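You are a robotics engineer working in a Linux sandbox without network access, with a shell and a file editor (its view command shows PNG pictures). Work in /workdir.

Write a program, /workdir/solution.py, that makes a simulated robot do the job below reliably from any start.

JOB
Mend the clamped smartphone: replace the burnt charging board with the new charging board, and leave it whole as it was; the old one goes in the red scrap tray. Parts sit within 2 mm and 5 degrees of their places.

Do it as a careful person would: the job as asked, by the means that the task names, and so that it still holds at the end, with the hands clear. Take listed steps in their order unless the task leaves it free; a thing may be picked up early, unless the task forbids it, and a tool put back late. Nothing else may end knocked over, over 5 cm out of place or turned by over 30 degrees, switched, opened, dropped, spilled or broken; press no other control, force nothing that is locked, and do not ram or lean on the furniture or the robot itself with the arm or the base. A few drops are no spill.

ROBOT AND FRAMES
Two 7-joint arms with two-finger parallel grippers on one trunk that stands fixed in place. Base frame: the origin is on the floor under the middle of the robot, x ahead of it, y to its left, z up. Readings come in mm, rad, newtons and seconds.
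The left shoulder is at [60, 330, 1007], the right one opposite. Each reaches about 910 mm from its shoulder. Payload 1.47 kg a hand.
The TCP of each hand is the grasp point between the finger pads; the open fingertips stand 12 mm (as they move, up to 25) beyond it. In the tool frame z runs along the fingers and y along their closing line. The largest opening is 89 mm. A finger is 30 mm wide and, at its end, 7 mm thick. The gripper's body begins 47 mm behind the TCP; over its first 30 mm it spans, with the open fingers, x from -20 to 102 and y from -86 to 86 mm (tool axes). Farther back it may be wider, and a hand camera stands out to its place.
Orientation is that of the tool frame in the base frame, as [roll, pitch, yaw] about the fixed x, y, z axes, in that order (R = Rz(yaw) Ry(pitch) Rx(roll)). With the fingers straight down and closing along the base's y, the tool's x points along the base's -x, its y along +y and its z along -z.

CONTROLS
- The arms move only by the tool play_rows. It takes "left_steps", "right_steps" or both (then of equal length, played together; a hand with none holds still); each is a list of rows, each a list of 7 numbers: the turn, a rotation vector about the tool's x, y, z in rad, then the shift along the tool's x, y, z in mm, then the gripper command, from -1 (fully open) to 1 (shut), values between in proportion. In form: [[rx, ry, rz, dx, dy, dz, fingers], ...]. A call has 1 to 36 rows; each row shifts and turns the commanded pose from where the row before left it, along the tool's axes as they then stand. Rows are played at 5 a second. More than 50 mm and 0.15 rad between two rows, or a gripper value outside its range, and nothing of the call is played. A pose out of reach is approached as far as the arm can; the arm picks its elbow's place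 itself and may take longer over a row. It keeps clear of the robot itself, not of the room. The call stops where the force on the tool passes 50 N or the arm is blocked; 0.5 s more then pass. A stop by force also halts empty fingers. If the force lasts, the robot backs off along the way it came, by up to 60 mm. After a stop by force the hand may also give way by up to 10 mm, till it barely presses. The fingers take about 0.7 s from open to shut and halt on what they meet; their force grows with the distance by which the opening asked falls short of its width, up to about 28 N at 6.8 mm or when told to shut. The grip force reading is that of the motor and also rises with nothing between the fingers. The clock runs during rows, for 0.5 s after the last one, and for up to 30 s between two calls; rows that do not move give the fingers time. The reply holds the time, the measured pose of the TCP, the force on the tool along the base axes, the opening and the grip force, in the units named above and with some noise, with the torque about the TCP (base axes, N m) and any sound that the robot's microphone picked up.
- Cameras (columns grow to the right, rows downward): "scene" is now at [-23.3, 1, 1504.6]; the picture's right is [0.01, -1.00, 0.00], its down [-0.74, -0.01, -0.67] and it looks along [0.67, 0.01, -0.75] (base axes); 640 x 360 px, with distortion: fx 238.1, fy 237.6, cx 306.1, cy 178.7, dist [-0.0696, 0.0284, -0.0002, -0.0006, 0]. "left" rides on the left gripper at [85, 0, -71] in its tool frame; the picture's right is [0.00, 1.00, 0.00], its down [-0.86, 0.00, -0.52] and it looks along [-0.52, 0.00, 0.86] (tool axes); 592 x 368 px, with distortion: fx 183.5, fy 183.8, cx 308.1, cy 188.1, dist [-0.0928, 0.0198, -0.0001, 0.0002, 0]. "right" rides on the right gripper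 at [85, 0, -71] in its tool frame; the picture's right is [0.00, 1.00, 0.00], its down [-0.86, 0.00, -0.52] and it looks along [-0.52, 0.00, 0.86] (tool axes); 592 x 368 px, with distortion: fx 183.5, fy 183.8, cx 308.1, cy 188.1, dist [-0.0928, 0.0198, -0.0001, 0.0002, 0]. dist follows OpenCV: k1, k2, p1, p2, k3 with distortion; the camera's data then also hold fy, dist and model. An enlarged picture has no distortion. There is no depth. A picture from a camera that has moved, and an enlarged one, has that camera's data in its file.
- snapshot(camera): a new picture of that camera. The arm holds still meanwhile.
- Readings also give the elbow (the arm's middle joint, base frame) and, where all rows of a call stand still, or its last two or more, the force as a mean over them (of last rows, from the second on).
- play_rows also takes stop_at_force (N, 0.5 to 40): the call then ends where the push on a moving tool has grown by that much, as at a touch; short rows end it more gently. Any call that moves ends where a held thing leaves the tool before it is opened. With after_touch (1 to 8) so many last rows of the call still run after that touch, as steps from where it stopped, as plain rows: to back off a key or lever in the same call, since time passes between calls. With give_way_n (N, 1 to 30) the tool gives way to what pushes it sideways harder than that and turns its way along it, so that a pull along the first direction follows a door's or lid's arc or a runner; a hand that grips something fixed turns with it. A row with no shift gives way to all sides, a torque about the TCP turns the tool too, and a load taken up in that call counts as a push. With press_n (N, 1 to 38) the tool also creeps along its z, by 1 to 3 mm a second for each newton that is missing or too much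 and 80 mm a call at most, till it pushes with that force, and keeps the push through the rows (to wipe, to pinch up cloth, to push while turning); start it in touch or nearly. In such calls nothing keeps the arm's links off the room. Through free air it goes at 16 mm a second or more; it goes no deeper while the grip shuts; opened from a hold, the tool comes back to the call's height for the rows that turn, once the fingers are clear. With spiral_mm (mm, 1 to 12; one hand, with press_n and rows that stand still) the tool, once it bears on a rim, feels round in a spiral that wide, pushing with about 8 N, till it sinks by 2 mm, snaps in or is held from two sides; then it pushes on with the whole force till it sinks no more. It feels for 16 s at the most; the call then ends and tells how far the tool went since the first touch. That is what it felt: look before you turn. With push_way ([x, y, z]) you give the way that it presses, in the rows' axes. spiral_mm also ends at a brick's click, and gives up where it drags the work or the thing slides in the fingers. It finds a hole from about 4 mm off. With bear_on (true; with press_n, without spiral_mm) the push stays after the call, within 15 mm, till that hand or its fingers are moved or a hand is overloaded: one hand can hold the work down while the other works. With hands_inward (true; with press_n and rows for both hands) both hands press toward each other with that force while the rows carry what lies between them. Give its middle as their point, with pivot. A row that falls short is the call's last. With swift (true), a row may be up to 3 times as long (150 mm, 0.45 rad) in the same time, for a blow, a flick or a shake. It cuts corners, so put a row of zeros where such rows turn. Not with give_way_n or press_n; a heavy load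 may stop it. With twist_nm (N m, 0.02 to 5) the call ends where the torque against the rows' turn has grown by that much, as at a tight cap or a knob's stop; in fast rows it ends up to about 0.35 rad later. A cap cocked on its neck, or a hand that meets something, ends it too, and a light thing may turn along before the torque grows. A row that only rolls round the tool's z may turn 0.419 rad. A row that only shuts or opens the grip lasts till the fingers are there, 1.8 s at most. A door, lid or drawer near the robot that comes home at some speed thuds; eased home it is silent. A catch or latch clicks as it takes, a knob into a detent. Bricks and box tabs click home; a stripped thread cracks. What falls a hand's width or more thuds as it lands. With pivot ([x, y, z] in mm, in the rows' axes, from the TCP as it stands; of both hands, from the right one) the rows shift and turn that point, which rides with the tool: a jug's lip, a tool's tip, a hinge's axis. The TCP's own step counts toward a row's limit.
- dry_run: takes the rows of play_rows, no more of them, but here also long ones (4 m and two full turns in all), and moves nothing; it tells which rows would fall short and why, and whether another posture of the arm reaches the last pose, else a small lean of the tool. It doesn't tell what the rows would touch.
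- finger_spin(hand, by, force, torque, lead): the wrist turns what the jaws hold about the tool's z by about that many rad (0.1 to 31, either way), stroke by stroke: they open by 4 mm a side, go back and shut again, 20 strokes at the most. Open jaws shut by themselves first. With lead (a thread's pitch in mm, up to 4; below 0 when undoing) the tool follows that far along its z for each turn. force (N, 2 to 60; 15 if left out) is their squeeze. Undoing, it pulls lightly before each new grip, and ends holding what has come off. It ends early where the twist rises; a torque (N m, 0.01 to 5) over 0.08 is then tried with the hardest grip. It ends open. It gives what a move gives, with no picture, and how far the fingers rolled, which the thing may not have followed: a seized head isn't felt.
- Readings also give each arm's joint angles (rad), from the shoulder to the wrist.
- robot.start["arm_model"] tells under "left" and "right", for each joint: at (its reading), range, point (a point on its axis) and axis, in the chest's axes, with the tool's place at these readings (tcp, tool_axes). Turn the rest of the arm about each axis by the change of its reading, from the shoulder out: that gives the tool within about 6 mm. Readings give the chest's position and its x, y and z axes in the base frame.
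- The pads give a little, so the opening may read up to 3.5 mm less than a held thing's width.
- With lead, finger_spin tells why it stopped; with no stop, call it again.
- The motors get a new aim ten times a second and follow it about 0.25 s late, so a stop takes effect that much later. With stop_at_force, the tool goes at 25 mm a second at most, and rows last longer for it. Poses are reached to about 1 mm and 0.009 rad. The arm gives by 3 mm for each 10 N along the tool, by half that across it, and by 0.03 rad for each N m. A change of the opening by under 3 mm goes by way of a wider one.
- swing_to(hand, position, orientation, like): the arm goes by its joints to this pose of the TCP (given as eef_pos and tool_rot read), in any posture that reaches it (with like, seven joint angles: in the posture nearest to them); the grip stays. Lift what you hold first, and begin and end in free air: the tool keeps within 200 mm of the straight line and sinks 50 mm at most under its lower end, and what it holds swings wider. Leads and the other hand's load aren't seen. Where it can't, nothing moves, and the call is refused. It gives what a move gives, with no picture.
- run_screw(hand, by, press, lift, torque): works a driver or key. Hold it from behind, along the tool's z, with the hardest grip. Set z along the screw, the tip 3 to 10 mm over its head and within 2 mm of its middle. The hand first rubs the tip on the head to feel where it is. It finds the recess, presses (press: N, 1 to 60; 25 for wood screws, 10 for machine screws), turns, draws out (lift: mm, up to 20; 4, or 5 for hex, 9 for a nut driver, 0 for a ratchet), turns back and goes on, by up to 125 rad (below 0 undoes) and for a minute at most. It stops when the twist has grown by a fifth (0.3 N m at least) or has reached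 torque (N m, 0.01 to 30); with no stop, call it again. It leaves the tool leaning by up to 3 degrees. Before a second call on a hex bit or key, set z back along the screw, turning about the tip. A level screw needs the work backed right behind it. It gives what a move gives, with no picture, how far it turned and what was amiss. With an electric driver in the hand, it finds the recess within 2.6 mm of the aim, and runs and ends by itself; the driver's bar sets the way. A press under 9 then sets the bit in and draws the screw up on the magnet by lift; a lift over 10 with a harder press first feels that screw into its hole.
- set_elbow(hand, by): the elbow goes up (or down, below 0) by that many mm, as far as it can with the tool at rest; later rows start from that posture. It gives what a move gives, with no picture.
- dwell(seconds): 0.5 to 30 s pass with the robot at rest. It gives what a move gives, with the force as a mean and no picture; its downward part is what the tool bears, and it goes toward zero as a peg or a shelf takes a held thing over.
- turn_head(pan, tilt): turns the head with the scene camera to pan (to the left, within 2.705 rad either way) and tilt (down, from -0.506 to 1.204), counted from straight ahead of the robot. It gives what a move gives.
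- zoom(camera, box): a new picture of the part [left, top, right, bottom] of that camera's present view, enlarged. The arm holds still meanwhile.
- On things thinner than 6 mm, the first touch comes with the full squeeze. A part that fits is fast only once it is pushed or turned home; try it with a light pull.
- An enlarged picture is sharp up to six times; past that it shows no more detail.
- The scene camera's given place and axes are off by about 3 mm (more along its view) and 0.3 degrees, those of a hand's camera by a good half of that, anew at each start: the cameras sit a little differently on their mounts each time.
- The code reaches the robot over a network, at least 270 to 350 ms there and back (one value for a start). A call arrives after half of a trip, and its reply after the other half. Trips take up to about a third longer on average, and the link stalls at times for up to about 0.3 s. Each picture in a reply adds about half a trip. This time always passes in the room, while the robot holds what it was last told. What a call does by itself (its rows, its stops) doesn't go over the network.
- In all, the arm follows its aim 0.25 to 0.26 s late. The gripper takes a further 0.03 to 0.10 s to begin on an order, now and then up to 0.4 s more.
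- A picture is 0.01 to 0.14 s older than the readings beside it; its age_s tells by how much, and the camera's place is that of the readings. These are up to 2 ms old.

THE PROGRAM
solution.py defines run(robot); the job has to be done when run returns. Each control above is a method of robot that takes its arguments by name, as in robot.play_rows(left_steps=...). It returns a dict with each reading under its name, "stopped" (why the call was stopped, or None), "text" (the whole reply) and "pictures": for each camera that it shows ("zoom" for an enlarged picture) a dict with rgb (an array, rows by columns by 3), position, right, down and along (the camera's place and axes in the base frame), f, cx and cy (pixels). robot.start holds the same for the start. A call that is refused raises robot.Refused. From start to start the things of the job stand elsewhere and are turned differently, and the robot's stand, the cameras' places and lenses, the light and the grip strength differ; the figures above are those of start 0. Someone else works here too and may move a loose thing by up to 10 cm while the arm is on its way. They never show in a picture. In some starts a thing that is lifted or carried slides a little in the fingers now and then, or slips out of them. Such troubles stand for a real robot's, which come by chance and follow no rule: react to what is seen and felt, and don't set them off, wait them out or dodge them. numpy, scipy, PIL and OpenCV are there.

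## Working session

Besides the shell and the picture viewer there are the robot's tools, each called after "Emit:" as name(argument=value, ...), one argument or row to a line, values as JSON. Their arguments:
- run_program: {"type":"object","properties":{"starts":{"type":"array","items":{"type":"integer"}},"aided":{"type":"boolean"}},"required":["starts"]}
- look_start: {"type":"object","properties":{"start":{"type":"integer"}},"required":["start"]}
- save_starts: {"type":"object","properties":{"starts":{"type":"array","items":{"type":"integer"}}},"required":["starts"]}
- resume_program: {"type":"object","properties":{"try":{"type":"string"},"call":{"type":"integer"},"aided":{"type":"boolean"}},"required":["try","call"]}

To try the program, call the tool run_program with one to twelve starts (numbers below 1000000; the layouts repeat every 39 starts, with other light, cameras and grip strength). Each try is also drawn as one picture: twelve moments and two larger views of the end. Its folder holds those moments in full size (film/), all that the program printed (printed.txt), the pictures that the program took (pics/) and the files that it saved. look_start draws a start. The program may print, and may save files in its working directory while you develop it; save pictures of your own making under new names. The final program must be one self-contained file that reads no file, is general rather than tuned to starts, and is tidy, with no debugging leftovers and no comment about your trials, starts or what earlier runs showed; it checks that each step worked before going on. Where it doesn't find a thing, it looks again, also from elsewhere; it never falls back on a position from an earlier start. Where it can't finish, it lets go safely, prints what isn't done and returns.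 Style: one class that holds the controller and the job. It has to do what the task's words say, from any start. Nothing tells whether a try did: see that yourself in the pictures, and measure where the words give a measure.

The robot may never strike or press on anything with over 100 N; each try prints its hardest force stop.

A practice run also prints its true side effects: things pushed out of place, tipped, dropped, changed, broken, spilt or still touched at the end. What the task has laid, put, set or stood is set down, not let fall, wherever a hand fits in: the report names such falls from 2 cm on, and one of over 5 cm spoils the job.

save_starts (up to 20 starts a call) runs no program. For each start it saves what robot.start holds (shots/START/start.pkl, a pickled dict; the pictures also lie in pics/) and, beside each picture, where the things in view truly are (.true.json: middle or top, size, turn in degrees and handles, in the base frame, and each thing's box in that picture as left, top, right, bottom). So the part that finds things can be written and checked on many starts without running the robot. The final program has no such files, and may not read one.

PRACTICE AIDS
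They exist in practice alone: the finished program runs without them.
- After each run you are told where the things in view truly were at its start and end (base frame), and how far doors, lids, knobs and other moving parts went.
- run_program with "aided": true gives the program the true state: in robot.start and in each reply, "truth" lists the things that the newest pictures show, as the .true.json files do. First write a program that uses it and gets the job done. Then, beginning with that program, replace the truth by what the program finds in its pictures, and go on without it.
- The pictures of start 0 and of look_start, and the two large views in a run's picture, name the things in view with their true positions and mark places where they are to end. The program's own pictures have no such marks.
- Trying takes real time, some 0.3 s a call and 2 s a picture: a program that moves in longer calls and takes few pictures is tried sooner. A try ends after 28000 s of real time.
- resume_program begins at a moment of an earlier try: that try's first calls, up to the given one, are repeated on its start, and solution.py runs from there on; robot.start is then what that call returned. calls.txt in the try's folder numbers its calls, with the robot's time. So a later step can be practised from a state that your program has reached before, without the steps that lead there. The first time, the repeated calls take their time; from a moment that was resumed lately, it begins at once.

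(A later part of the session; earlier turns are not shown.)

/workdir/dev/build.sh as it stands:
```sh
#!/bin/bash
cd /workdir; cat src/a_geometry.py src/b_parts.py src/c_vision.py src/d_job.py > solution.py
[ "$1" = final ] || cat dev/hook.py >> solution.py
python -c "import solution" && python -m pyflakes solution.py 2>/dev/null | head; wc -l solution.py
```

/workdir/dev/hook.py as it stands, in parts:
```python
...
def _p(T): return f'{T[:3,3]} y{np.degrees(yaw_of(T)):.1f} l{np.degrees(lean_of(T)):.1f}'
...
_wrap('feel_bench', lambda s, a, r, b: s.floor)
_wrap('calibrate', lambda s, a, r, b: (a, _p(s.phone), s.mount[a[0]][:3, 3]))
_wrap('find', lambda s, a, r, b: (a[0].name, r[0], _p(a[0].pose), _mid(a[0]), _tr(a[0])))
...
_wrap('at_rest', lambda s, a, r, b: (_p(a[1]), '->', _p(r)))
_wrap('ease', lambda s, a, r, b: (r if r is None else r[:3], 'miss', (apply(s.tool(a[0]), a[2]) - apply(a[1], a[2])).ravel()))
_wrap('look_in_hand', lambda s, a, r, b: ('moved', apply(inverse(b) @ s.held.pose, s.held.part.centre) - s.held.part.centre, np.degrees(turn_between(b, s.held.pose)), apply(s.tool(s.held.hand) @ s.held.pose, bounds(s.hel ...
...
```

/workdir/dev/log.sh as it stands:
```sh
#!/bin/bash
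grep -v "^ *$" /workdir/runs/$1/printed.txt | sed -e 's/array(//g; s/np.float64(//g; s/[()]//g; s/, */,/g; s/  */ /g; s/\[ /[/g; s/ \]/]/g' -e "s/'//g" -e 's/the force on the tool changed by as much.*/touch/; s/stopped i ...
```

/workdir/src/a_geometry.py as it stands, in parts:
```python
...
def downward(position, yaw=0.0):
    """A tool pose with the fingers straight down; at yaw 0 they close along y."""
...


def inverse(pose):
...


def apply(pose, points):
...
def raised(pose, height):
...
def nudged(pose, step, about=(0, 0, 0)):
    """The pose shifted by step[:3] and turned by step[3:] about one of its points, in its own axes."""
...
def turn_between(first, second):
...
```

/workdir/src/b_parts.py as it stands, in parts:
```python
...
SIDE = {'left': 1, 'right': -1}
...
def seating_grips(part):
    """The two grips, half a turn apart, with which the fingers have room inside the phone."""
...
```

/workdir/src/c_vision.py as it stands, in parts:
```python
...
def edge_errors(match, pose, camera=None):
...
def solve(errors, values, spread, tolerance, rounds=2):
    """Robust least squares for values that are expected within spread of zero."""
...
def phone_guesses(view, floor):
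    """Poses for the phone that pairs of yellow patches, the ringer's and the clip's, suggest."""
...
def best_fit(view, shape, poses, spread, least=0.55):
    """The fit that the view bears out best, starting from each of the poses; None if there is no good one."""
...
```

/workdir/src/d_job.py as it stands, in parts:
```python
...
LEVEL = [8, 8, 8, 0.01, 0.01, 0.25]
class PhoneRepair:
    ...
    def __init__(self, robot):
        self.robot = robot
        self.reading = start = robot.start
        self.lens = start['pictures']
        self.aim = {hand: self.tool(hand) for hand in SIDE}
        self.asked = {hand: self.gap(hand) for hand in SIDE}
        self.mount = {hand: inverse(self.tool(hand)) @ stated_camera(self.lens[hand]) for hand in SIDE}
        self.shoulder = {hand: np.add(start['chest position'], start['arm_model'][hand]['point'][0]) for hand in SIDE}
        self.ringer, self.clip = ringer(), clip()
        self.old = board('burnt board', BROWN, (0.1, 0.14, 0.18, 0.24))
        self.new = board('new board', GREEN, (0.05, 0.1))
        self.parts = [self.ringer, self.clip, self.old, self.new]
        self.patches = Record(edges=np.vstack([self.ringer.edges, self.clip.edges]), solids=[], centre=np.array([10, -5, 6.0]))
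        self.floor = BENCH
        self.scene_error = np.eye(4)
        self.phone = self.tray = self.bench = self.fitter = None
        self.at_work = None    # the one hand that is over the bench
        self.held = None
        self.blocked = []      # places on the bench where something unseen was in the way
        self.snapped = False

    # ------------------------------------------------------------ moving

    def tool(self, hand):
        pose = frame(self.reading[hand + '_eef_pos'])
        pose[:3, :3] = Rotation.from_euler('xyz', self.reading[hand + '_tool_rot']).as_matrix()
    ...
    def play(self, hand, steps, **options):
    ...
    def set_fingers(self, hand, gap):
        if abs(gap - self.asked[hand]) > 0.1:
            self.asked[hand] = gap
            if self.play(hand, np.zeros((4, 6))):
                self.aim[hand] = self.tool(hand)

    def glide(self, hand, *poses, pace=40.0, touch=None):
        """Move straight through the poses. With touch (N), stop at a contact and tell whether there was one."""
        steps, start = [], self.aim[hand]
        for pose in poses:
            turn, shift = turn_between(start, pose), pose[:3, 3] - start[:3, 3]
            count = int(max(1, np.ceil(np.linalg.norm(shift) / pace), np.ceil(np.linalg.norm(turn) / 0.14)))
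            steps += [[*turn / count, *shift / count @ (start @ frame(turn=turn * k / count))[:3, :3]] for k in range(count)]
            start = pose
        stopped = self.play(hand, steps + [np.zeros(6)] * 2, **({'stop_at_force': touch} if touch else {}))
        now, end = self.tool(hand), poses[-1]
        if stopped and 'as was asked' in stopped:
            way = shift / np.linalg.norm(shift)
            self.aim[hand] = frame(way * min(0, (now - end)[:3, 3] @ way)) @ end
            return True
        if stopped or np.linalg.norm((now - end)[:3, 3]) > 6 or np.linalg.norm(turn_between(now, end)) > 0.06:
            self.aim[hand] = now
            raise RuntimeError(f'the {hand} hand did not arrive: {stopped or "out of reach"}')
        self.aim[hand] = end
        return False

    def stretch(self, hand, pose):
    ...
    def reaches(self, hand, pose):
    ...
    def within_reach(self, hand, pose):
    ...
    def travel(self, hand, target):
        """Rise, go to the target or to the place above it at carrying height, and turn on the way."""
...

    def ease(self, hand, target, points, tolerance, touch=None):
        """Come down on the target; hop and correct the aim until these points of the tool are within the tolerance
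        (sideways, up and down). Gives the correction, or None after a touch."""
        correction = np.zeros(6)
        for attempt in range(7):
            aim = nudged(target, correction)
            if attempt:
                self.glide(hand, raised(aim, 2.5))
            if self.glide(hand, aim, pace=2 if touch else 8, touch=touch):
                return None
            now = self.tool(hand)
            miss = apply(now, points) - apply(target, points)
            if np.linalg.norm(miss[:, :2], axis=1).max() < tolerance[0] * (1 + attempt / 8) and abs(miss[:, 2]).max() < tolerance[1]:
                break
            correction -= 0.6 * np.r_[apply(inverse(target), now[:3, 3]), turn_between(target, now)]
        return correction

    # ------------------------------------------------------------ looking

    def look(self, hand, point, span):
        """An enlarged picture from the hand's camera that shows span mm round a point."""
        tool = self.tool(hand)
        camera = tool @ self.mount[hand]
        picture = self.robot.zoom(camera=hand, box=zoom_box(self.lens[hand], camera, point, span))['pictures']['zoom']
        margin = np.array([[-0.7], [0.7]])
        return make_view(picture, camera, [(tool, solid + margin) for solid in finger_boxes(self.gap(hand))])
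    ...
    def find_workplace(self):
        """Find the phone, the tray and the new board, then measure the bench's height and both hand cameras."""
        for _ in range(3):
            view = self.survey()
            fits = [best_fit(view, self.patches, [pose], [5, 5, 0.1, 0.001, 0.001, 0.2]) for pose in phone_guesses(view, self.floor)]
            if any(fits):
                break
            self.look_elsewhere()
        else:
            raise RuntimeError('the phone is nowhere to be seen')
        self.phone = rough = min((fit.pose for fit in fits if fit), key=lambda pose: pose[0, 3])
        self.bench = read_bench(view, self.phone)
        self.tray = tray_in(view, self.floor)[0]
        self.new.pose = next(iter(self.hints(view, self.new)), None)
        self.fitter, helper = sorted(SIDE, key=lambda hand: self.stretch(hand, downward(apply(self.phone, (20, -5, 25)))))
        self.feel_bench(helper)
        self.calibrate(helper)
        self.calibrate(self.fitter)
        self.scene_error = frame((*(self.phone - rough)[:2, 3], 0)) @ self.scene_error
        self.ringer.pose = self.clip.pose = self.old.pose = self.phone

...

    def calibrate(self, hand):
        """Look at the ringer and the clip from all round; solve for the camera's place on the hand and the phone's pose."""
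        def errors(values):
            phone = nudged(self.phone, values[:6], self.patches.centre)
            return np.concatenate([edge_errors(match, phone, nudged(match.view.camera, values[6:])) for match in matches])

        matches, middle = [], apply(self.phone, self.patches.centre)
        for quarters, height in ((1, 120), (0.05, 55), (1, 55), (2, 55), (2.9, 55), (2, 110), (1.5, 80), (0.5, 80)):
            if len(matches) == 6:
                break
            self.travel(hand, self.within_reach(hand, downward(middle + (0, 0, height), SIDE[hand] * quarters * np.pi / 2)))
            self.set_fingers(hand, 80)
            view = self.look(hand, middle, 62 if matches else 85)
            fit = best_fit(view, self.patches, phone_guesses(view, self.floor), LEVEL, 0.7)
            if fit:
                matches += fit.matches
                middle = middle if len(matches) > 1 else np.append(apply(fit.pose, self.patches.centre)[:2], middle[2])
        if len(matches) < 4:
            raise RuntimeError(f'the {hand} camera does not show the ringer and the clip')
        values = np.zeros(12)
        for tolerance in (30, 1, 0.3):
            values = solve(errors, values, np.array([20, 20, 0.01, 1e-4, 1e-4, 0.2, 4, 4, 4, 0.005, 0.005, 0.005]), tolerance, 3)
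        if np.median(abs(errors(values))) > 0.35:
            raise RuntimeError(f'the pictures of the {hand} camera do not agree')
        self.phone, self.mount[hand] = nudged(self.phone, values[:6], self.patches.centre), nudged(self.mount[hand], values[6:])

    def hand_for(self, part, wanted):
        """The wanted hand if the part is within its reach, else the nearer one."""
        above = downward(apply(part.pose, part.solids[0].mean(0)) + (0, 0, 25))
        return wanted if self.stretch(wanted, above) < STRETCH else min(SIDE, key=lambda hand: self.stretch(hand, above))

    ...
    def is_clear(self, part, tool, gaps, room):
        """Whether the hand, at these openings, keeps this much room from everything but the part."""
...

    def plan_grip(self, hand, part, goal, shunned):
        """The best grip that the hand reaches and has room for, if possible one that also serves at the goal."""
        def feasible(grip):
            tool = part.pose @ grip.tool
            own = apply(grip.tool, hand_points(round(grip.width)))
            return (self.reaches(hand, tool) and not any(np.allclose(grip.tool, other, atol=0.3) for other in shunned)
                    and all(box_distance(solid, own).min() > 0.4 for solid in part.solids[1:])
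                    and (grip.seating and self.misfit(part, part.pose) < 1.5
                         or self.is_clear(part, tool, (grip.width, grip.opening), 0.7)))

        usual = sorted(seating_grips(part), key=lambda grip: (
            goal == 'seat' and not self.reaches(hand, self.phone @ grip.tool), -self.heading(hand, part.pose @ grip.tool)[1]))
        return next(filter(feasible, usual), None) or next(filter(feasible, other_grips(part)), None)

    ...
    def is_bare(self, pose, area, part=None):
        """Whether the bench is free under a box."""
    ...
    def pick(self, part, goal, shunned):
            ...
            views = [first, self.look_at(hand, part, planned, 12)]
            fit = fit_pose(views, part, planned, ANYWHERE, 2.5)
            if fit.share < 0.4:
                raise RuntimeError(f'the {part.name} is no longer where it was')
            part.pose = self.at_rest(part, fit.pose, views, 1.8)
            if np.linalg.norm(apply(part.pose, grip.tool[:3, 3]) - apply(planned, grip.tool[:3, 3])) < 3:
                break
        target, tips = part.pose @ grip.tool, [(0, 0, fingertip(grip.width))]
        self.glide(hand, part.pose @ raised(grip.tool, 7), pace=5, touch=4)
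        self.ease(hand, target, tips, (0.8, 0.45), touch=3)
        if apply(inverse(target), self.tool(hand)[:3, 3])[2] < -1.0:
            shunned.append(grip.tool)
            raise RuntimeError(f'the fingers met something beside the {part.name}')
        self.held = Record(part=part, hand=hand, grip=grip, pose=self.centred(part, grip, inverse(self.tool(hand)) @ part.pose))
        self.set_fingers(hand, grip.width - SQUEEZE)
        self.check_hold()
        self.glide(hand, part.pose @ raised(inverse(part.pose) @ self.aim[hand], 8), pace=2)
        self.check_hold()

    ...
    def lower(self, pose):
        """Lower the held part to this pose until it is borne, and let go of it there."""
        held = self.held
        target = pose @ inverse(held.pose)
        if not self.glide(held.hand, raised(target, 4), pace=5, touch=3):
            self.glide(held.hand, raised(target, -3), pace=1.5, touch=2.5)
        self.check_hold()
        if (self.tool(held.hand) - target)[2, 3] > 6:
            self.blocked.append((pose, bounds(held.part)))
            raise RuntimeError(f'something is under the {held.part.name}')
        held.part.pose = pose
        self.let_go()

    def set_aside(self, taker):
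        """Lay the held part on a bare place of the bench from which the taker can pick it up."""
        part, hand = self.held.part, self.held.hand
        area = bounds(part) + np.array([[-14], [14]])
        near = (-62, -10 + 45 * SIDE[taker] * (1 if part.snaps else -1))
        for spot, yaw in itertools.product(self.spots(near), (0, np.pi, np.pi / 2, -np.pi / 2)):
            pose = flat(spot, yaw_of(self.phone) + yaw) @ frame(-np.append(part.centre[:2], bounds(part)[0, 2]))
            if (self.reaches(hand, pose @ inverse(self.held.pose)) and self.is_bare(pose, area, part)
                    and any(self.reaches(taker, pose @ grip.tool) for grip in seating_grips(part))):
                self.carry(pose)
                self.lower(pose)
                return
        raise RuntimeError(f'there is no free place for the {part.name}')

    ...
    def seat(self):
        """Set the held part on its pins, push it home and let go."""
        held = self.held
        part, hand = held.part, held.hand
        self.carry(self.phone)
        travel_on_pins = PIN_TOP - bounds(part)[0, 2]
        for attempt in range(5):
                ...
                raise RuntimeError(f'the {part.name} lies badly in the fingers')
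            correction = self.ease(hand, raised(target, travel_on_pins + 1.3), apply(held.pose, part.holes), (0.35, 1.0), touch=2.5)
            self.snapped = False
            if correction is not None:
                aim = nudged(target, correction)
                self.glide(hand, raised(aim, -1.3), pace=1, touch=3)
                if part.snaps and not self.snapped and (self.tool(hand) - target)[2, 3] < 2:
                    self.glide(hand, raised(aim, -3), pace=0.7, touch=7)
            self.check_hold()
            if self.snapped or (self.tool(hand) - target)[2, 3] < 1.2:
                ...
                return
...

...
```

```bash
cd /workdir && python - <<'E'
s=open('src/d_job.py').read()
def rep(a,b):
    global s
    assert s.count(a)==1,(s.count(a),a)
    s=s.replace(a,b)
rep("""        self.aim = {hand: self.tool(hand) for hand in SIDE}
""","""        self.aim = {hand: self.tool(hand) for hand in SIDE}    # estimate of the commanded pose, which rows count from
        self.arrivals = {hand: 0 for hand in SIDE}             # how many readings that estimate rests on
""")
rep("""            if self.play(hand, np.zeros((4, 6))):
                self.aim[hand] = self.tool(hand)
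""","""            if self.play(hand, np.zeros((4, 6))):
                self.reset_aim(hand)

    def reset_aim(self, hand):
        self.aim[hand], self.arrivals[hand] = self.tool(hand), 0
""")
rep("""    def glide(self, hand, *poses, pace=40.0, touch=None):
        \"\"\"Move straight through the poses. With touch (N), stop at a contact and tell whether there was one.\"\"\"
""","""    def glide(self, hand, *poses, pace=40.0, touch=None, gain=None):
        \"\"\"Move straight through the poses. With touch (N), stop at a contact and tell whether there was one.
        A share (gain) of what the hand misses the last pose by is made up for in later moves.\"\"\"
""")
rep("""        if stopped or np.linalg.norm((now - end)[:3, 3]) > 6 or np.linalg.norm(turn_between(now, end)) > 0.06:
            self.aim[hand] = now
            raise RuntimeError(f'the {hand} hand did not arrive: {stopped or "out of reach"}')
        self.aim[hand] = end
        return False
""","""        miss = np.r_[apply(inverse(end), now[:3, 3]), turn_between(end, now)]
        if stopped or np.linalg.norm(miss[:3]) > (8 if self.arrivals[hand] else 25) or np.linalg.norm(miss[3:]) > 0.08:
            self.reset_aim(hand)
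            raise RuntimeError(f'the {hand} hand did not arrive: {stopped or "out of reach"}')
        self.arrivals[hand] += 1
        self.aim[hand] = nudged(end, miss * (max(0.2, 1 / self.arrivals[hand]) if gain is None else gain))
        return False
""")
rep("""                self.aim[hand] = self.tool(hand)
            except self.robot.Refused""","""                self.reset_aim(hand)
            except self.robot.Refused""")
a=s.index("    def ease("); b=s.index("    # ------------------------------------------------------------ looking")
s=s[:a]+'''    def ease(self, hand, target, points, tolerance, touch):
        """Come down on the target, and hop on it until these points of the tool are within the tolerance
        (sideways, up and down). Tells whether it ended at a contact instead."""
        for attempt in range(7):
            if attempt:
                self.glide(hand, raised(target, 2.5), gain=0)
            if self.glide(hand, target, pace=2, touch=touch, gain=0.6):
                return True
            miss = apply(self.tool(hand), points) - apply(target, points)
            if np.linalg.norm(miss[:, :2], axis=1).max() < tolerance[0] * (1 + attempt / 8) and abs(miss[:, 2]).max() < tolerance[1]:
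                break
        return False

'''+s[b:]
rep("""        self.glide(hand, part.pose @ raised(grip.tool, 7), pace=5, touch=4)
        self.ease(hand, target, tips, (0.8, 0.45), touch=3)
""","""        if not self.ease(hand, part.pose @ raised(grip.tool, 6), tips, (1.0, 1.5), touch=4):
            self.ease(hand, target, tips, (0.8, 0.45), touch=3)
""")
rep("""            correction = self.ease(hand, raised(target, travel_on_pins + 1.3), apply(held.pose, part.holes), (0.35, 1.0), touch=2.5)
            self.snapped = False
            if correction is not None:
                aim = nudged(target, correction)
                self.glide(hand, raised(aim, -1.3), pace=1, touch=3)
                if part.snaps and not self.snapped and (self.tool(hand) - target)[2, 3] < 2:
                    self.glide(hand, raised(aim, -3), pace=0.7, touch=7)
""","""            self.snapped = False
            if not self.ease(hand, raised(target, travel_on_pins + 1.5), apply(held.pose, part.holes), (0.35, 1.0), touch=2.5):
                self.glide(hand, raised(target, -1.3), pace=1, touch=3, gain=0)
                if part.snaps and not self.snapped and (self.tool(hand) - target)[2, 3] < 2:
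                    self.glide(hand, raised(target, -3), pace=0.7, touch=7, gain=0)
""")
rep("""            self.glide(held.hand, raised(target, -3), pace=1.5, touch=2.5)""","""            self.glide(held.hand, raised(target, -3), pace=1.5, touch=2.5, gain=0)""")
# joint calibration
a=s.index("    def calibrate("); b=s.index("    def hand_for(")
s=s[:a]+'''    def view_patches(self, hand):
        """The edges of the ringer and the clip as the hand's camera sees them from all round."""
        matches, middle = [], apply(self.phone, self.patches.centre)
        for quarters, x, y, height in ((1, 0, 0, 120), (0.05, 0, 0, 55), (1, 0, 0, 55), (1, -60, 0, 70), (2, -40, 0, 70), (2, 0, 0, 55),
                                       (2.9, 0, 0, 55), (2, 0, 40, 110)):
            place = middle + (x, y * SIDE[hand], height)
            self.travel(hand, self.within_reach(hand, downward(place, SIDE[hand] * quarters * np.pi / 2)))
            self.set_fingers(hand, 80)
            view = self.look(hand, middle, 62 if matches else 85)
            fit = best_fit(view, self.patches, phone_guesses(view, self.floor), LEVEL, 0.7)
            if fit:
                matches += fit.matches
                middle = middle if len(matches) > 1 else np.append(apply(fit.pose, self.patches.centre)[:2], middle[2])
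        if len(matches) < 4:
            raise RuntimeError(f'the {hand} camera does not show the ringer and the clip')
        return matches

    def calibrate(self, hands):
        """Solve for the phone's pose and for each camera's place on its hand."""
        def errors(values):
            phone = nudged(self.phone, values[0:6], self.patches.centre)
            return np.concatenate([edge_errors(match, phone, nudged(match.view.camera, step))
                                   for seen, step in zip(matches, values[6:].reshape(-1, 6)) for match in seen])

        matches = [self.view_patches(hand) for hand in hands]
        spread = np.array([20, 20, 0.01, 1e-4, 1e-4, 0.2] + [4, 4, 4, 0.005, 0.005, 0.005] * len(hands))
        values = np.zeros(len(spread))
        for tolerance in (30, 1, 0.3):
            values = solve(errors, values, spread, tolerance, 3)
        if np.median(abs(errors(values))) > 0.35:
            raise RuntimeError('the pictures of the hand cameras do not agree')
        self.phone = nudged(self.phone, values[:6], self.patches.centre)
        for hand, step in zip(hands, values[6:].reshape(-1, 6)):
            self.mount[hand] = nudged(self.mount[hand], step)

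'''+s[b:]
rep("""        self.calibrate(helper)
        self.calibrate(self.fitter)
""","""        self.calibrate((helper, self.fitter))
""")
open('src/d_job.py','w').write(s)
h=open('dev/hook.py').read()
h=h.replace("(a, _p(s.phone), s.mount[a[0]][:3, 3])","(a, _p(s.phone), [s.mount[h][:3, 3] for h in a[0]])")
h=h.replace("(r if r is None else r[:3], 'miss'","(r, 'miss'")
open('dev/hook.py','w').write(h)
E
dev/build.sh; dev/log.sh 015_start15 230 | sed -n 50,64p;  dev/log.sh 015_start15 230 | sed -n 89,116p
```

```text
1105 solution.py
#169 t324.9 check_scrapped [723.12 111.76 740.13] y178.5 l0.0,[722.64 117.11 741.13] y-2.3 l5.4,None [0.48,0.47,0.64,0.37,0.38,0.5,0.54]
Done: put the burnt board in the scrap tray
#178 t341.1 at_rest [699.25 -67.98 745.49] y126.4 l13.3,->,[699.25 -67.98 745.49] y126.4 l13.3 
#178 t341.1 find new board,right,[699.25 -67.98 745.49] y126.4 l13.3,[699.44,-67.49,748.45],None [0.21,0.53,0.36,0.44,0.3,0.56,0.56,0.37]
#178 t341.1 plan_grip True,1,0.0,53,[678.74 -79.63 776.6] y126.4 l13.3,618 
#181 t348.9 at_rest [699.59 -68.45 745.04] y128.1 l10.5,->,[699.59 -68.45 745.04] y128.1 l10.5 
#195 t371.3 ease [1.64,-0.97,1.51],miss,[-0.17,0.01,0.8] 
#197 t375.3 pick 8.0,off,[0. ,-0. ,-0.78],[0.742,1.077,-0.576,1.044,0.36,1.215,1.171] [0.53,0.36,0.44,0.3,0.56,0.56,0.37,0.48]
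#200 t385.2 look_in_hand moved,[-0.07,0.06,0.01],[-0.35,-0.09,-0.13],[668.06,-157.3 ,777.34],None [0.6,0.54]
#205 t394.0 ease [-1.03,-1.02,0.4],miss,[0.14,0.08,-0.07,0.19,0.07,-0.14] 
 #206 t396.5 [row 9 right hand: touch
 let go at [0.05 0.27 0.52] y0.1 l0.2 F [-0.6,-0.3,0.5] gap 8.0 snap False
#209 check_seated raised [0.5] [669. -132.3 808.5] y-0.0 l0.6,12.1
Setback: the new board does not sit in its place
#211 t404.7 at_rest [669.69 -159.25 761.58] y0.2 l1.5,->,[670.23 -160.08 760.13] y-0.1 l0.0 [0.66]
#273 t509.7 at_rest [603. -192.74 740.16] y-0.3 l0.2,->,[603.29 -193.29 739.13] y-0.4 l0.0 [1.0]
#273 t509.7 find ringer,right,[603.29 -193.29 739.13] y-0.4 l0.0,[612.16,-212.85,742.78],None [0.99,1.0]
#273 t509.7 plan_grip False,1,0.0,81,[608.16 -212.83 766.25] y179.6 l0.0,484 
#277 t519.0 at_rest [603.45 -193.61 738.4] y-0.3 l0.8,->,[603.82 -193.5 739.13] y-0.4 l0.0 [0.96]
#283 t529.4 ease [-0.07,1.42,-0.36],miss,[-0.21,0.74,0.05] 
#285 t533.5 pick 27.3,off,[0.21,-0. ,-0.05],[0.459,0.583,-0.272,1.847,0.216,0.744,0.08] [0.99,1.0,0.96,0.96]
 #289 t541.3 [row 6 right hand: touch
 let go at [-68.25 -29.88 -20.71] y0.1 l0.3 F [0.0,0.4,0.8] gap 27.3 snap True
#294 t550.5 at_rest [601.06 -189.12 740.56] y-0.6 l0.1,->,[601.46 -189.88 739.13] y-0.6 l0.0 [0.99]
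#294 t550.5 find ringer,right,[601.46 -189.88 739.13] y-0.6 l0.0,[610.27,-209.47,742.78],None [0.99,0.99]
#294 t550.5 plan_grip False,1,0.0,81,[606.27 -209.43 766.25] y179.4 l0.0,483 
#297 t558.0 at_rest [601.62 -190. 738.57] y-0.5 l1.1,->,[601.84 -189.78 739.13] y-0.6 l0.0 [0.96]
#305 t571.3 ease [-1.23,2.59,0.1],miss,[0.11,-0.58,-0.45] 
#307 t575.2 pick 26.8,off,[-0.09,-0. ,0.42],[0.452,0.569,-0.253,1.871,0.206,0.721,0.094] [0.99,0.99,0.95,0.96]
 #311 t582.9 [row 5 right hand: touch
 let go at [-68.99 -30.49 -20.88] y0.1 l0.1 F [0.0,-0.7,1.0] gap 26.8 snap True
#316 t592.3 at_rest [600.24 -189.5 740.32] y-0.5 l0.4,->,[600.57 -190.12 739.13] y-0.6 l0.0 [0.99]
#316 t592.3 find ringer,right,[600.57 -190.12 739.13] y-0.6 l0.0,[609.38,-209.71,742.78],None [0.99,0.99]
#316 t592.3 plan_grip True,0,0.0,74,[609.36 -211.71 765.98] y-90.6 l0.0,486 
#320 t598.1 at_rest [600.7 -190.5 738.26] y-0.3 l1.2,->,[600.67 -189.98 739.13] y-0.4 l0.0 [0.99]
#330 t614.4 ease [-3.24,0.18,0.34],miss,[-0.26,0.17,-0.18] 
#332 t618.4 pick 31.8,off,[-0. ,-0.15,0.17],[0.182,0.567,0.03,1.852,-0.016,0.723,-1.347] [0.99,0.99,0.99,0.99]
#335 t622.0 look_in_hand moved,[0.02,0.57,-0.],[-0.07,-0.03,-0.6],[680.29,-175.88,777.28],None [1.0]
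#348 t642.7 ease [-3.09,-0.66,0.47],miss,[-0.33,-1.1 ,0.21,-0.33,-1.18,0.19] 
 #349 t645.0 [heard: snap,row 8 right hand: touch
 let go at [0.25 0.29 0.61] y-0.2 l0.1 F [0.1,1.0,-1.7] gap 31.8 snap True
#352 t648.6 check_seated None [0.96]
Done: refit the ringer
```

```bash
cd /workdir && python - <<'E'
s=open('src/d_job.py').read()
def rep(a,b):
    global s
    assert s.count(a)==1,(s.count(a),a)
    s=s.replace(a,b)
rep("""            if (self.reaches(hand, pose @ inverse(self.held.pose)) and self.is_bare(pose, area, part)
                    and any(self.reaches(taker, pose @ grip.tool) for grip in seating_grips(part))):
""","""            if (self.is_bare(pose, area, part) and self.has_room(hand, part, pose @ inverse(self.held.pose), self.held.grip, 4)
                    and any(self.has_room(taker, part, pose @ grip.tool, grip, 4) for grip in seating_grips(part))):
""")
rep("""    def plan_grip(""","""    def has_room(self, hand, part, tool, grip, room):
        return self.reaches(hand, tool) and self.is_clear(part, tool, (grip.width, grip.opening), room)

    def plan_grip(""")
open('src/d_job.py','w').write(s)
E
dev/build.sh
```

```text
1108 solution.py
```

Emit:
run_program(
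  starts=[2,4,11,15,6,19],
  aided=true,
)

```text
start 2: the program ran to its end; ended at 475 s after 257 calls; force stops 0; side effects: none; picture: runs/017_start2/film.png
truly, at the start (base frame, mm): new charging board middle [573.0, -134.0, 748.0], turned 179.0 degrees; steel flex clip middle [632.0, -51.0, 764.0], turned -90.0 degrees; black ringer module middle [629.0, -79.0, 764.0], turned -90.0 degrees; burnt charging board middle [620.0, -60.0, 763.0], turned -90.0 degrees; scrap top [670.0, 210.0, 744.0], turned -90.0 degrees; red scrap tray middle [670.0, 210.0, 750.0], turned -90.0 degrees; board rest middle [650.0, -250.0, 744.0], turned -90.0 degrees; battery drawer middle [689.0, 492.0, 1017.0], slid to -0.0 (shut 0.0, open 115.0); sim tray drawer middle [689.0, 492.0, 955.0], slid to 0.0 (shut 0.0, open 115.0); lens drawer middle [689.0, 492.0, 893.0], slid to 0.0 (shut 0.0, open 115.0)
truly, at the end (base frame, mm): new charging board middle [620.0, -60.0, 763.0], turned -90.0 degrees; steel flex clip middle [632.0, -51.0, 764.0], turned -90.0 degrees; black ringer module middle [629.0, -79.0, 764.0], turned -91.0 degrees; burnt charging board middle [669.0, 205.0, 747.0], turned -90.0 degrees; scrap top [670.0, 210.0, 744.0], turned -90.0 degrees; battery drawer middle [689.0, 492.0, 1017.0], slid to -0.0 (shut 0.0, open 115.0); sim tray drawer middle [689.0, 492.0, 955.0], slid to 0.0 (shut 0.0, open 115.0); lens drawer middle [689.0, 492.0, 893.0], slid to 0.0 (shut 0.0, open 115.0); motor drawer middle [689.0, 592.0, 955.0], slid to -0.0 (shut 0.0, open 115.0); shield drawer middle [689.0, 592.0, 893.0], slid to -0.0 (shut 0.0, open 115.0); board rest middle [650.0, -250.0, 744.0], turned -90.0 degrees; white lead middle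 [610.0, -596.0, 742.0]
truly, parts that move: battery drawer slides from 0 (shut) to 115 (open) mm: -0 at the start, -0 to -0 on the way, -0 at the end; sim tray drawer slides from 0 (shut) to 115 (open) mm: 0 at the start, 0 to 0 on the way, 0 at the end; lens drawer slides from 0 (shut) to 115 (open) mm: 0 at the start, 0 to 0 on the way, 0 at the end; motor drawer slides from 0 (shut) to 115 (open) mm: -0 at the start, -0 to -0 on the way, -0 at the end; shield drawer slides from 0 (shut) to 115 (open) mm: -0 at the start, -0 to -0 on the way, -0 at the end; top spares cabinet drawer slides from 0 (shut) to 445 (open) mm: 0 at the start, 0 to 0 on the way, 0 at the end
255 t469.0 check_seated ([629.0, -79.0, 764.0], -91.0, 0) [0.96]
Done: refit the ringer

start 4: the program ran to its end; ended at 471 s after 237 calls; force stops 0; side effects: none; picture: runs/017_start4/film.png
truly, at the start (base frame, mm): new charging board middle [655.0, -159.0, 750.0], turned 7.0 degrees; steel flex clip middle [682.0, 49.0, 764.0], turned -90.0 degrees; black ringer module middle [679.0, 21.0, 764.0], turned -90.0 degrees; burnt charging board middle [670.0, 40.0, 763.0], turned -90.0 degrees; scrap top [720.0, 310.0, 744.0], turned -90.0 degrees; board rest middle [698.0, -124.0, 744.0], turned -127.0 degrees
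truly, at the end (base frame, mm): new charging board middle [669.0, 40.0, 763.0], turned -90.0 degrees; steel flex clip middle [682.0, 49.0, 764.0], turned -90.0 degrees; black ringer module middle [679.0, 21.0, 764.0], turned -90.0 degrees; burnt charging board middle [711.0, 306.0, 747.0], turned -90.0 degrees; scrap top [720.0, 310.0, 744.0], turned -90.0 degrees; battery drawer middle [739.0, 592.0, 1017.0], slid to -0.0 (shut 0.0, open 115.0); sim tray drawer middle [739.0, 592.0, 955.0], slid to 0.0 (shut 0.0, open 115.0); white lead middle [660.0, -496.0, 742.0]; lens drawer middle [739.0, 592.0, 893.0], slid to 0.0 (shut 0.0, open 115.0)
truly, parts that move: battery drawer slides from 0 (shut) to 115 (open) mm: -0 at the start, -0 to -0 on the way, -0 at the end; sim tray drawer slides from 0 (shut) to 115 (open) mm: 0 at the start, 0 to 0 on the way, 0 at the end; lens drawer slides from 0 (shut) to 115 (open) mm: 0 at the start, 0 to 0 on the way, 0 at the end; shield drawer slides from 0 (shut) to 115 (open) mm: -0 at the start, -0 to -0 on the way, -0 at the end; motor drawer slides from 0 (shut) to 115 (open) mm: -0 at the start, -0 to -0 on the way, -0 at the end; sub board drawer slides from 0 (shut) to 115 (open) mm: 0 at the start, 0 to 0 on the way, 0 at the end; top spares cabinet drawer slides from 0 (shut) to 445 (open) mm: 0 at the start, 0 to 0 on the way, 0 at the end
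#235 t464.7 check_seated ([679.0, 21.0, 764.0], -90.0, 0) [0.96]
Done: refit the ringer

start 11: the program ran to its end; ended at 447 s after 216 calls; force stops 0; side effects: none; picture: runs/017_start11/film.png
truly, at the start (base frame, mm): new charging board middle [706.0, -36.0, 752.0], turned -152.0 degrees; steel flex clip middle [682.0, -101.0, 764.0], turned -90.0 degrees; black ringer module middle [679.0, -129.0, 764.0], turned -90.0 degrees; burnt charging board middle [670.0, -110.0, 763.0], turned -90.0 degrees; scrap top [720.0, 160.0, 744.0], turned -90.0 degrees; red scrap tray middle [720.0, 160.0, 750.0], turned -90.0 degrees; battery drawer middle [739.0, 442.0, 1017.0], slid to -0.0 (shut 0.0, open 115.0); sim tray drawer middle [739.0, 442.0, 955.0], slid to 0.0 (shut 0.0, open 115.0); lens drawer middle [739.0, 442.0, 893.0], slid to 0.0 (shut 0.0, open 115.0); board rest middle [700.0, -300.0, 744.0], turned -90.0 degrees
truly, at the end (base frame, mm): new charging board middle [670.0, -110.0, 763.0], turned -90.0 degrees; steel flex clip middle [682.0, -101.0, 764.0], turned -90.0 degrees; black ringer module middle [679.0, -129.0, 764.0], turned -90.0 degrees; burnt charging board middle [724.0, 159.0, 747.0], turned 90.0 degrees; scrap top [720.0, 160.0, 744.0], turned -90.0 degrees; battery drawer middle [739.0, 442.0, 1017.0], slid to -0.0 (shut 0.0, open 115.0); sim tray drawer middle [739.0, 442.0, 955.0], slid to 0.0 (shut 0.0, open 115.0); sub board drawer middle [739.0, 542.0, 1017.0], slid to 0.0 (shut 0.0, open 115.0); lens drawer middle [739.0, 442.0, 893.0], slid to 0.0 (shut 0.0, open 115.0); motor drawer middle [739.0, 542.0, 955.0], slid to -0.0 (shut 0.0, open 115.0); shield drawer middle [739.0, 542.0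, 893.0], slid to -0.0 (shut 0.0, open 115.0)
truly, parts that move: battery drawer slides from 0 (shut) to 115 (open) mm: -0 at the start, -0 to -0 on the way, -0 at the end; sim tray drawer slides from 0 (shut) to 115 (open) mm: 0 at the start, 0 to 0 on the way, 0 at the end; lens drawer slides from 0 (shut) to 115 (open) mm: 0 at the start, 0 to 0 on the way, 0 at the end; sub board drawer slides from 0 (shut) to 115 (open) mm: 0 at the start, 0 to 0 on the way, 0 at the end; motor drawer slides from 0 (shut) to 115 (open) mm: -0 at the start, -0 to -0 on the way, -0 at the end; shield drawer slides from 0 (shut) to 115 (open) mm: -0 at the start, -0 to -0 on the way, -0 at the end
14 t437.6 check_seated ([679.0, -129.0, 764.0], -90.0, 0) [0.96]
Done: refit the ringer

start 15: the program ran to its end; ended at 896 s after 504 calls; force stops 0; side effects: none; picture: runs/017_start15/film.png
truly, at the start (base frame, mm): new charging board middle [700.0, -68.0, 748.0], turned 38.0 degrees; steel flex clip middle [682.0, -151.0, 764.0], turned -90.0 degrees; black ringer module middle [679.0, -179.0, 764.0], turned -90.0 degrees; burnt charging board middle [670.0, -160.0, 763.0], turned -90.0 degrees; scrap top [720.0, 110.0, 744.0], turned -90.0 degrees; board rest middle [700.0, -350.0, 744.0], turned -90.0 degrees
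truly, at the end (base frame, mm): new charging board middle [670.0, -160.0, 763.0], turned -89.0 degrees; steel flex clip middle [682.0, -151.0, 764.0], turned -90.0 degrees; black ringer module middle [679.0, -179.0, 764.0], turned -90.0 degrees; burnt charging board middle [722.0, 121.0, 747.0], turned 90.0 degrees; scrap top [720.0, 110.0, 744.0], turned -90.0 degrees; battery drawer middle [739.0, 392.0, 1017.0], slid to -0.0 (shut 0.0, open 115.0); sim tray drawer middle [739.0, 392.0, 955.0], slid to 0.0 (shut 0.0, open 115.0); sub board drawer middle [739.0, 492.0, 1017.0], slid to 0.0 (shut 0.0, open 115.0); motor drawer middle [739.0, 492.0, 955.0], slid to -0.0 (shut 0.0, open 115.0); lens drawer middle [739.0, 392.0, 893.0], slid to 0.0 (shut 0.0, open 115.0); shield drawer middle [739.0, 492.0, 893.0], slid to -0.0 (shut 0.0, open 115.0); top spares cabinet drawer middle [630.0, 550.0, 744.0], slid to 0.0 (shut 0.0, open 445.0); board rest middle [700.0, -350.0, 744.0], turned -90.0 degrees
truly, parts that move: battery drawer slides from 0 (shut) to 115 (open) mm: -0 at the start, -0 to -0 on the way, -0 at the end; sim tray drawer slides from 0 (shut) to 115 (open) mm: 0 at the start, 0 to 0 on the way, 0 at the end; lens drawer slides from 0 (shut) to 115 (open) mm: 0 at the start, 0 to 0 on the way, 0 at the end; sub board drawer slides from 0 (shut) to 115 (open) mm: 0 at the start, 0 to 0 on the way, 0 at the end; motor drawer slides from 0 (shut) to 115 (open) mm: -0 at the start, -0 to -0 on the way, -0 at the end; shield drawer slides from 0 (shut) to 115 (open) mm: -0 at the start, -0 to -0 on the way, -0 at the end; top spares cabinet drawer slides from 0 (shut) to 445 (open) mm: 0 at the start, 0 to 0 on the way, 0 at the end
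02 t890.7 check_seated ([679.0, -179.0, 764.0], -90.0, 0) [0.96]
Done: refit the ringer

start 6: the program ran to its end; ended at 431 s after 220 calls; force stops 0; side effects: none; picture: runs/017_start6/film.png
truly, at the start (base frame, mm): new charging board middle [643.0, -106.0, 748.0], turned -129.0 degrees; steel flex clip middle [632.0, -1.0, 764.0], turned -90.0 degrees; black ringer module middle [629.0, -29.0, 764.0], turned -90.0 degrees; burnt charging board middle [620.0, -10.0, 763.0], turned -90.0 degrees; scrap top [670.0, 260.0, 744.0], turned -90.0 degrees; red scrap tray middle [670.0, 260.0, 750.0], turned -90.0 degrees; board rest middle [650.0, -200.0, 744.0], turned -90.0 degrees; battery drawer middle [689.0, 542.0, 1017.0], slid to -0.0 (shut 0.0, open 115.0); sim tray drawer middle [689.0, 542.0, 955.0], slid to 0.0 (shut 0.0, open 115.0); lens drawer middle [689.0, 542.0, 893.0], slid to 0.0 (shut 0.0, open 115.0); phone leaflet middle [853.0, 56.0, 882.0], turned -87.0 degrees
truly, at the end (base frame, mm): new charging board middle [619.0, -10.0, 763.0], turned -90.0 degrees; steel flex clip middle [632.0, -1.0, 764.0], turned -90.0 degrees; black ringer module middle [629.0, -29.0, 764.0], turned -90.0 degrees; burnt charging board middle [674.0, 264.0, 747.0], turned -90.0 degrees; scrap top [670.0, 260.0, 744.0], turned -90.0 degrees; battery drawer middle [689.0, 542.0, 1017.0], slid to -0.0 (shut 0.0, open 115.0); sim tray drawer middle [689.0, 542.0, 955.0], slid to 0.0 (shut 0.0, open 115.0); lens drawer middle [689.0, 542.0, 893.0], slid to 0.0 (shut 0.0, open 115.0); white lead middle [610.0, -546.0, 742.0]; shield drawer middle [689.0, 642.0, 893.0], slid to -0.0 (shut 0.0, open 115.0); red scrap tray middle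 [670.0, 260.0, 750.0], turned -90.0 degrees; board rest middle [650.0, -200.0, 744.0], turned -90.0 degrees
truly, parts that move: battery drawer slides from 0 (shut) to 115 (open) mm: -0 at the start, -0 to -0 on the way, -0 at the end; sim tray drawer slides from 0 (shut) to 115 (open) mm: 0 at the start, 0 to 0 on the way, 0 at the end; lens drawer slides from 0 (shut) to 115 (open) mm: 0 at the start, 0 to 0 on the way, 0 at the end; sub board drawer slides from 0 (shut) to 115 (open) mm: 0 at the start, 0 to 0 on the way, 0 at the end; motor drawer slides from 0 (shut) to 115 (open) mm: -0 at the start, -0 to -0 on the way, -0 at the end; shield drawer slides from 0 (shut) to 115 (open) mm: -0 at the start, -0 to -0 on the way, -0 at the end; top spares cabinet drawer slides from 0 (shut) to 445 (open) mm: 0 at the start, 0 to 0 on the way, 0 at the end
218 t421.4 check_seated ([629.0, -29.0, 764.0], -90.0, 0) [0.96]
Done: refit the ringer

start 19: the program ran to its end; ended at 436 s after 225 calls; force stops 0; side effects: none; picture: runs/017_start19/film.png
truly, at the start (base frame, mm): new charging board middle [681.0, -266.0, 749.0], turned -173.0 degrees; steel flex clip middle [632.0, -101.0, 764.0], turned -90.0 degrees; black ringer module middle [629.0, -129.0, 764.0], turned -90.0 degrees; burnt charging board middle [620.0, -110.0, 763.0], turned -90.0 degrees; scrap top [670.0, 160.0, 744.0], turned -90.0 degrees; red scrap tray middle [670.0, 160.0, 750.0], turned -90.0 degrees; battery drawer middle [689.0, 442.0, 1017.0], slid to -0.0 (shut 0.0, open 115.0); sim tray drawer middle [689.0, 442.0, 955.0], slid to 0.0 (shut 0.0, open 115.0); lens drawer middle [689.0, 442.0, 893.0], slid to 0.0 (shut 0.0, open 115.0); board rest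 middle [664.0, -316.0, 744.0], turned -81.0 degrees
truly, at the end (base frame, mm): new charging board middle [619.0, -109.0, 763.0], turned -90.0 degrees; steel flex clip middle [632.0, -101.0, 764.0], turned -90.0 degrees; black ringer module middle [629.0, -129.0, 764.0], turned -90.0 degrees; burnt charging board middle [673.0, 160.0, 747.0], turned 90.0 degrees; scrap top [670.0, 160.0, 744.0], turned -90.0 degrees; battery drawer middle [689.0, 442.0, 1017.0], slid to -0.0 (shut 0.0, open 115.0); sim tray drawer middle [689.0, 442.0, 955.0], slid to 0.0 (shut 0.0, open 115.0); sub board drawer middle [689.0, 542.0, 1017.0], slid to 0.0 (shut 0.0, open 115.0); lens drawer middle [689.0, 442.0, 893.0], slid to 0.0 (shut 0.0, open 115.0); motor drawer middle [689.0, 542.0, 955.0], slid to -0.0 (shut 0.0, open 115.0); shield drawer middle [689.0, 542.0, 893.0], slid to -0.0 (shut 0.0, open 115.0); board rest middle [664.0, -316.0, 744.0], turned -81.0 degrees; top spares cabinet drawer middle [580.0, 600.0, 744.0], slid to 0.0 (shut 0.0, open 445.0)
truly, parts that move: battery drawer slides from 0 (shut) to 115 (open) mm: -0 at the start, -0 to -0 on the way, -0 at the end; sim tray drawer slides from 0 (shut) to 115 (open) mm: 0 at the start, 0 to 0 on the way, 0 at the end; lens drawer slides from 0 (shut) to 115 (open) mm: 0 at the start, 0 to 0 on the way, 0 at the end; sub board drawer slides from 0 (shut) to 115 (open) mm: 0 at the start, 0 to 0 on the way, 0 at the end; motor drawer slides from 0 (shut) to 115 (open) mm: -0 at the start, -0 to -0 on the way, -0 at the end; shield drawer slides from 0 (shut) to 115 (open) mm: -0 at the start, -0 to -0 on the way, -0 at the end; top spares cabinet drawer slides from 0 (shut) to 445 (open) mm: 0 at the start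, 0 to 0 on the way, 0 at the end
23 t430.5 check_seated ([629.0, -129.0, 764.0], -90.0, 0) [0.98]
Done: refit the ringer
```

```bash
cd /workdir && for s in 2 4 11 15 6 19; do echo == $s; dev/log.sh 017_start$s 200 | grep -n -E "Setback|Stopping|keeps|calibrate|raised" | head -30; done
```

```text
== 2
3:#53 t98.6 calibrate left,right,,[620. -60.07 760.11] y-0.2 l0.0,[[83.87,0.33,-68.72],[85.81,0.73,-71.02]] [0.96,0.23,0.96,0.96,0.96,0.96,0.98,0.98]
34:Setback: the left hand did not arrive: row 8 left hand: the held thing left the tool; the commanded pose is now the measured one
56:#151 ease raised [] [617.8 -33.4 793.3] y-0.4 l2.6,3.0
57:Setback: the right hand did not arrive: row 7 right hand: the held thing left the tool; the commanded pose is now the measured one
70:#181 check_seated raised [0.55] [617.6 -33.3 807.] y-179.6 l0.3,12.0
71:Setback: the new board does not sit in its place
== 4
3:#53 t104.4 calibrate right,left,,[669.96 40.03 760.25] y0.1 l0.0,[[84.49,-0.74,-69.34],[86.67,-1.38,-71.6]] [0.99,0.99,0.99,0.99,0.99,0.14,0.99,0.99]
46:#132 pick raised [0.18,0.56,0.4,0.46,0.42] [623.3 -163.6 771.3] y-83.4 l11.4,2.1
47:Setback: the new board is not properly between the fingers
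== 11
3:#53 t104.0 calibrate left,right,,[669.98 -110.02 760.31] y0.0 l0.0,[[84.87,-0.3 ,-68.6],[82.82,0.5 ,-68.26]] [0.12,0.98,0.15,0.98,0.98,0.99,0.99,0.14]
== 15
3:#53 t102.6 calibrate left,right,,[669.97 -160.04 760.01] y0.0 l0.0,[[85.44,2.04,-73.56],[83.53,0.8 ,-68.28]] [0.98,0.22,0.98,0.09,0.98,0.98,0.99,0.99]
62:#202 check_seated raised [0.42] [669. -132.5 808.2] y-0.3 l0.6,12.2
63:Setback: the new board does not sit in its place
64:#221 find raised [0.38,0.65,0.56,0.47,0.55,0.1,0.48,0.52] [600.8 -154.9 870.6] y-89.9 l0.3,12.2
65:#221 pick raised [0.38,0.65,0.56,0.47,0.55,0.1,0.48,0.52] [600.8 -154.9 870.6] y-89.9 l0.3,12.2
66:Setback: the new board is not to be seen
79:#253 check_seated raised [0.55] [666.5 -131.6 805.9] y-179.7 l0.4,12.0
80:Setback: the new board does not sit in its place
94:Setback: the new board lies badly in the fingers
107:#330 check_seated raised [0.54] [667. -133. 806.4] y-179.5 l0.5,12.1
108:Setback: the new board does not sit in its place
120:#360 check_seated raised [0.55] [667.6 -133.3 806.4] y180.0 l0.1,12.1
121:Setback: the new board does not sit in its place
129:#375 look_in_hand raised [0.53,0.52] [668. -132.2 802.9] y179.9 l0.2,7.9
130:Setback: the new board has shifted in the fingers
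143:#408 check_seated raised [0.51] [665.6 -131.6 805.8] y-179.1 l0.3,12.0
144:Setback: the new board does not sit in its place
== 6
3:#53 t102.1 calibrate left,right,,[619.95 -9.98 760.21] y0.1 l0.0,[[85.45,1.87,-69.51],[83.72,-0.24,-70.61]] [0.1,0.95,0.98,0.98,0.98,0.98,0.98,0.98]
== 19
3:#53 t101.7 calibrate left,right,,[619.99 -109.98 760.25] y0.0 l0.0,[[82.3 ,-0.26,-67.69],[85.22,0.57,-74.27]] [0.99,0.99,0.99,0.24,0.99,0.99,0.99,0.99]
45:Setback: the right hand did not arrive: row 7 right hand: the held thing left the tool; the commanded pose is now the measured one
```

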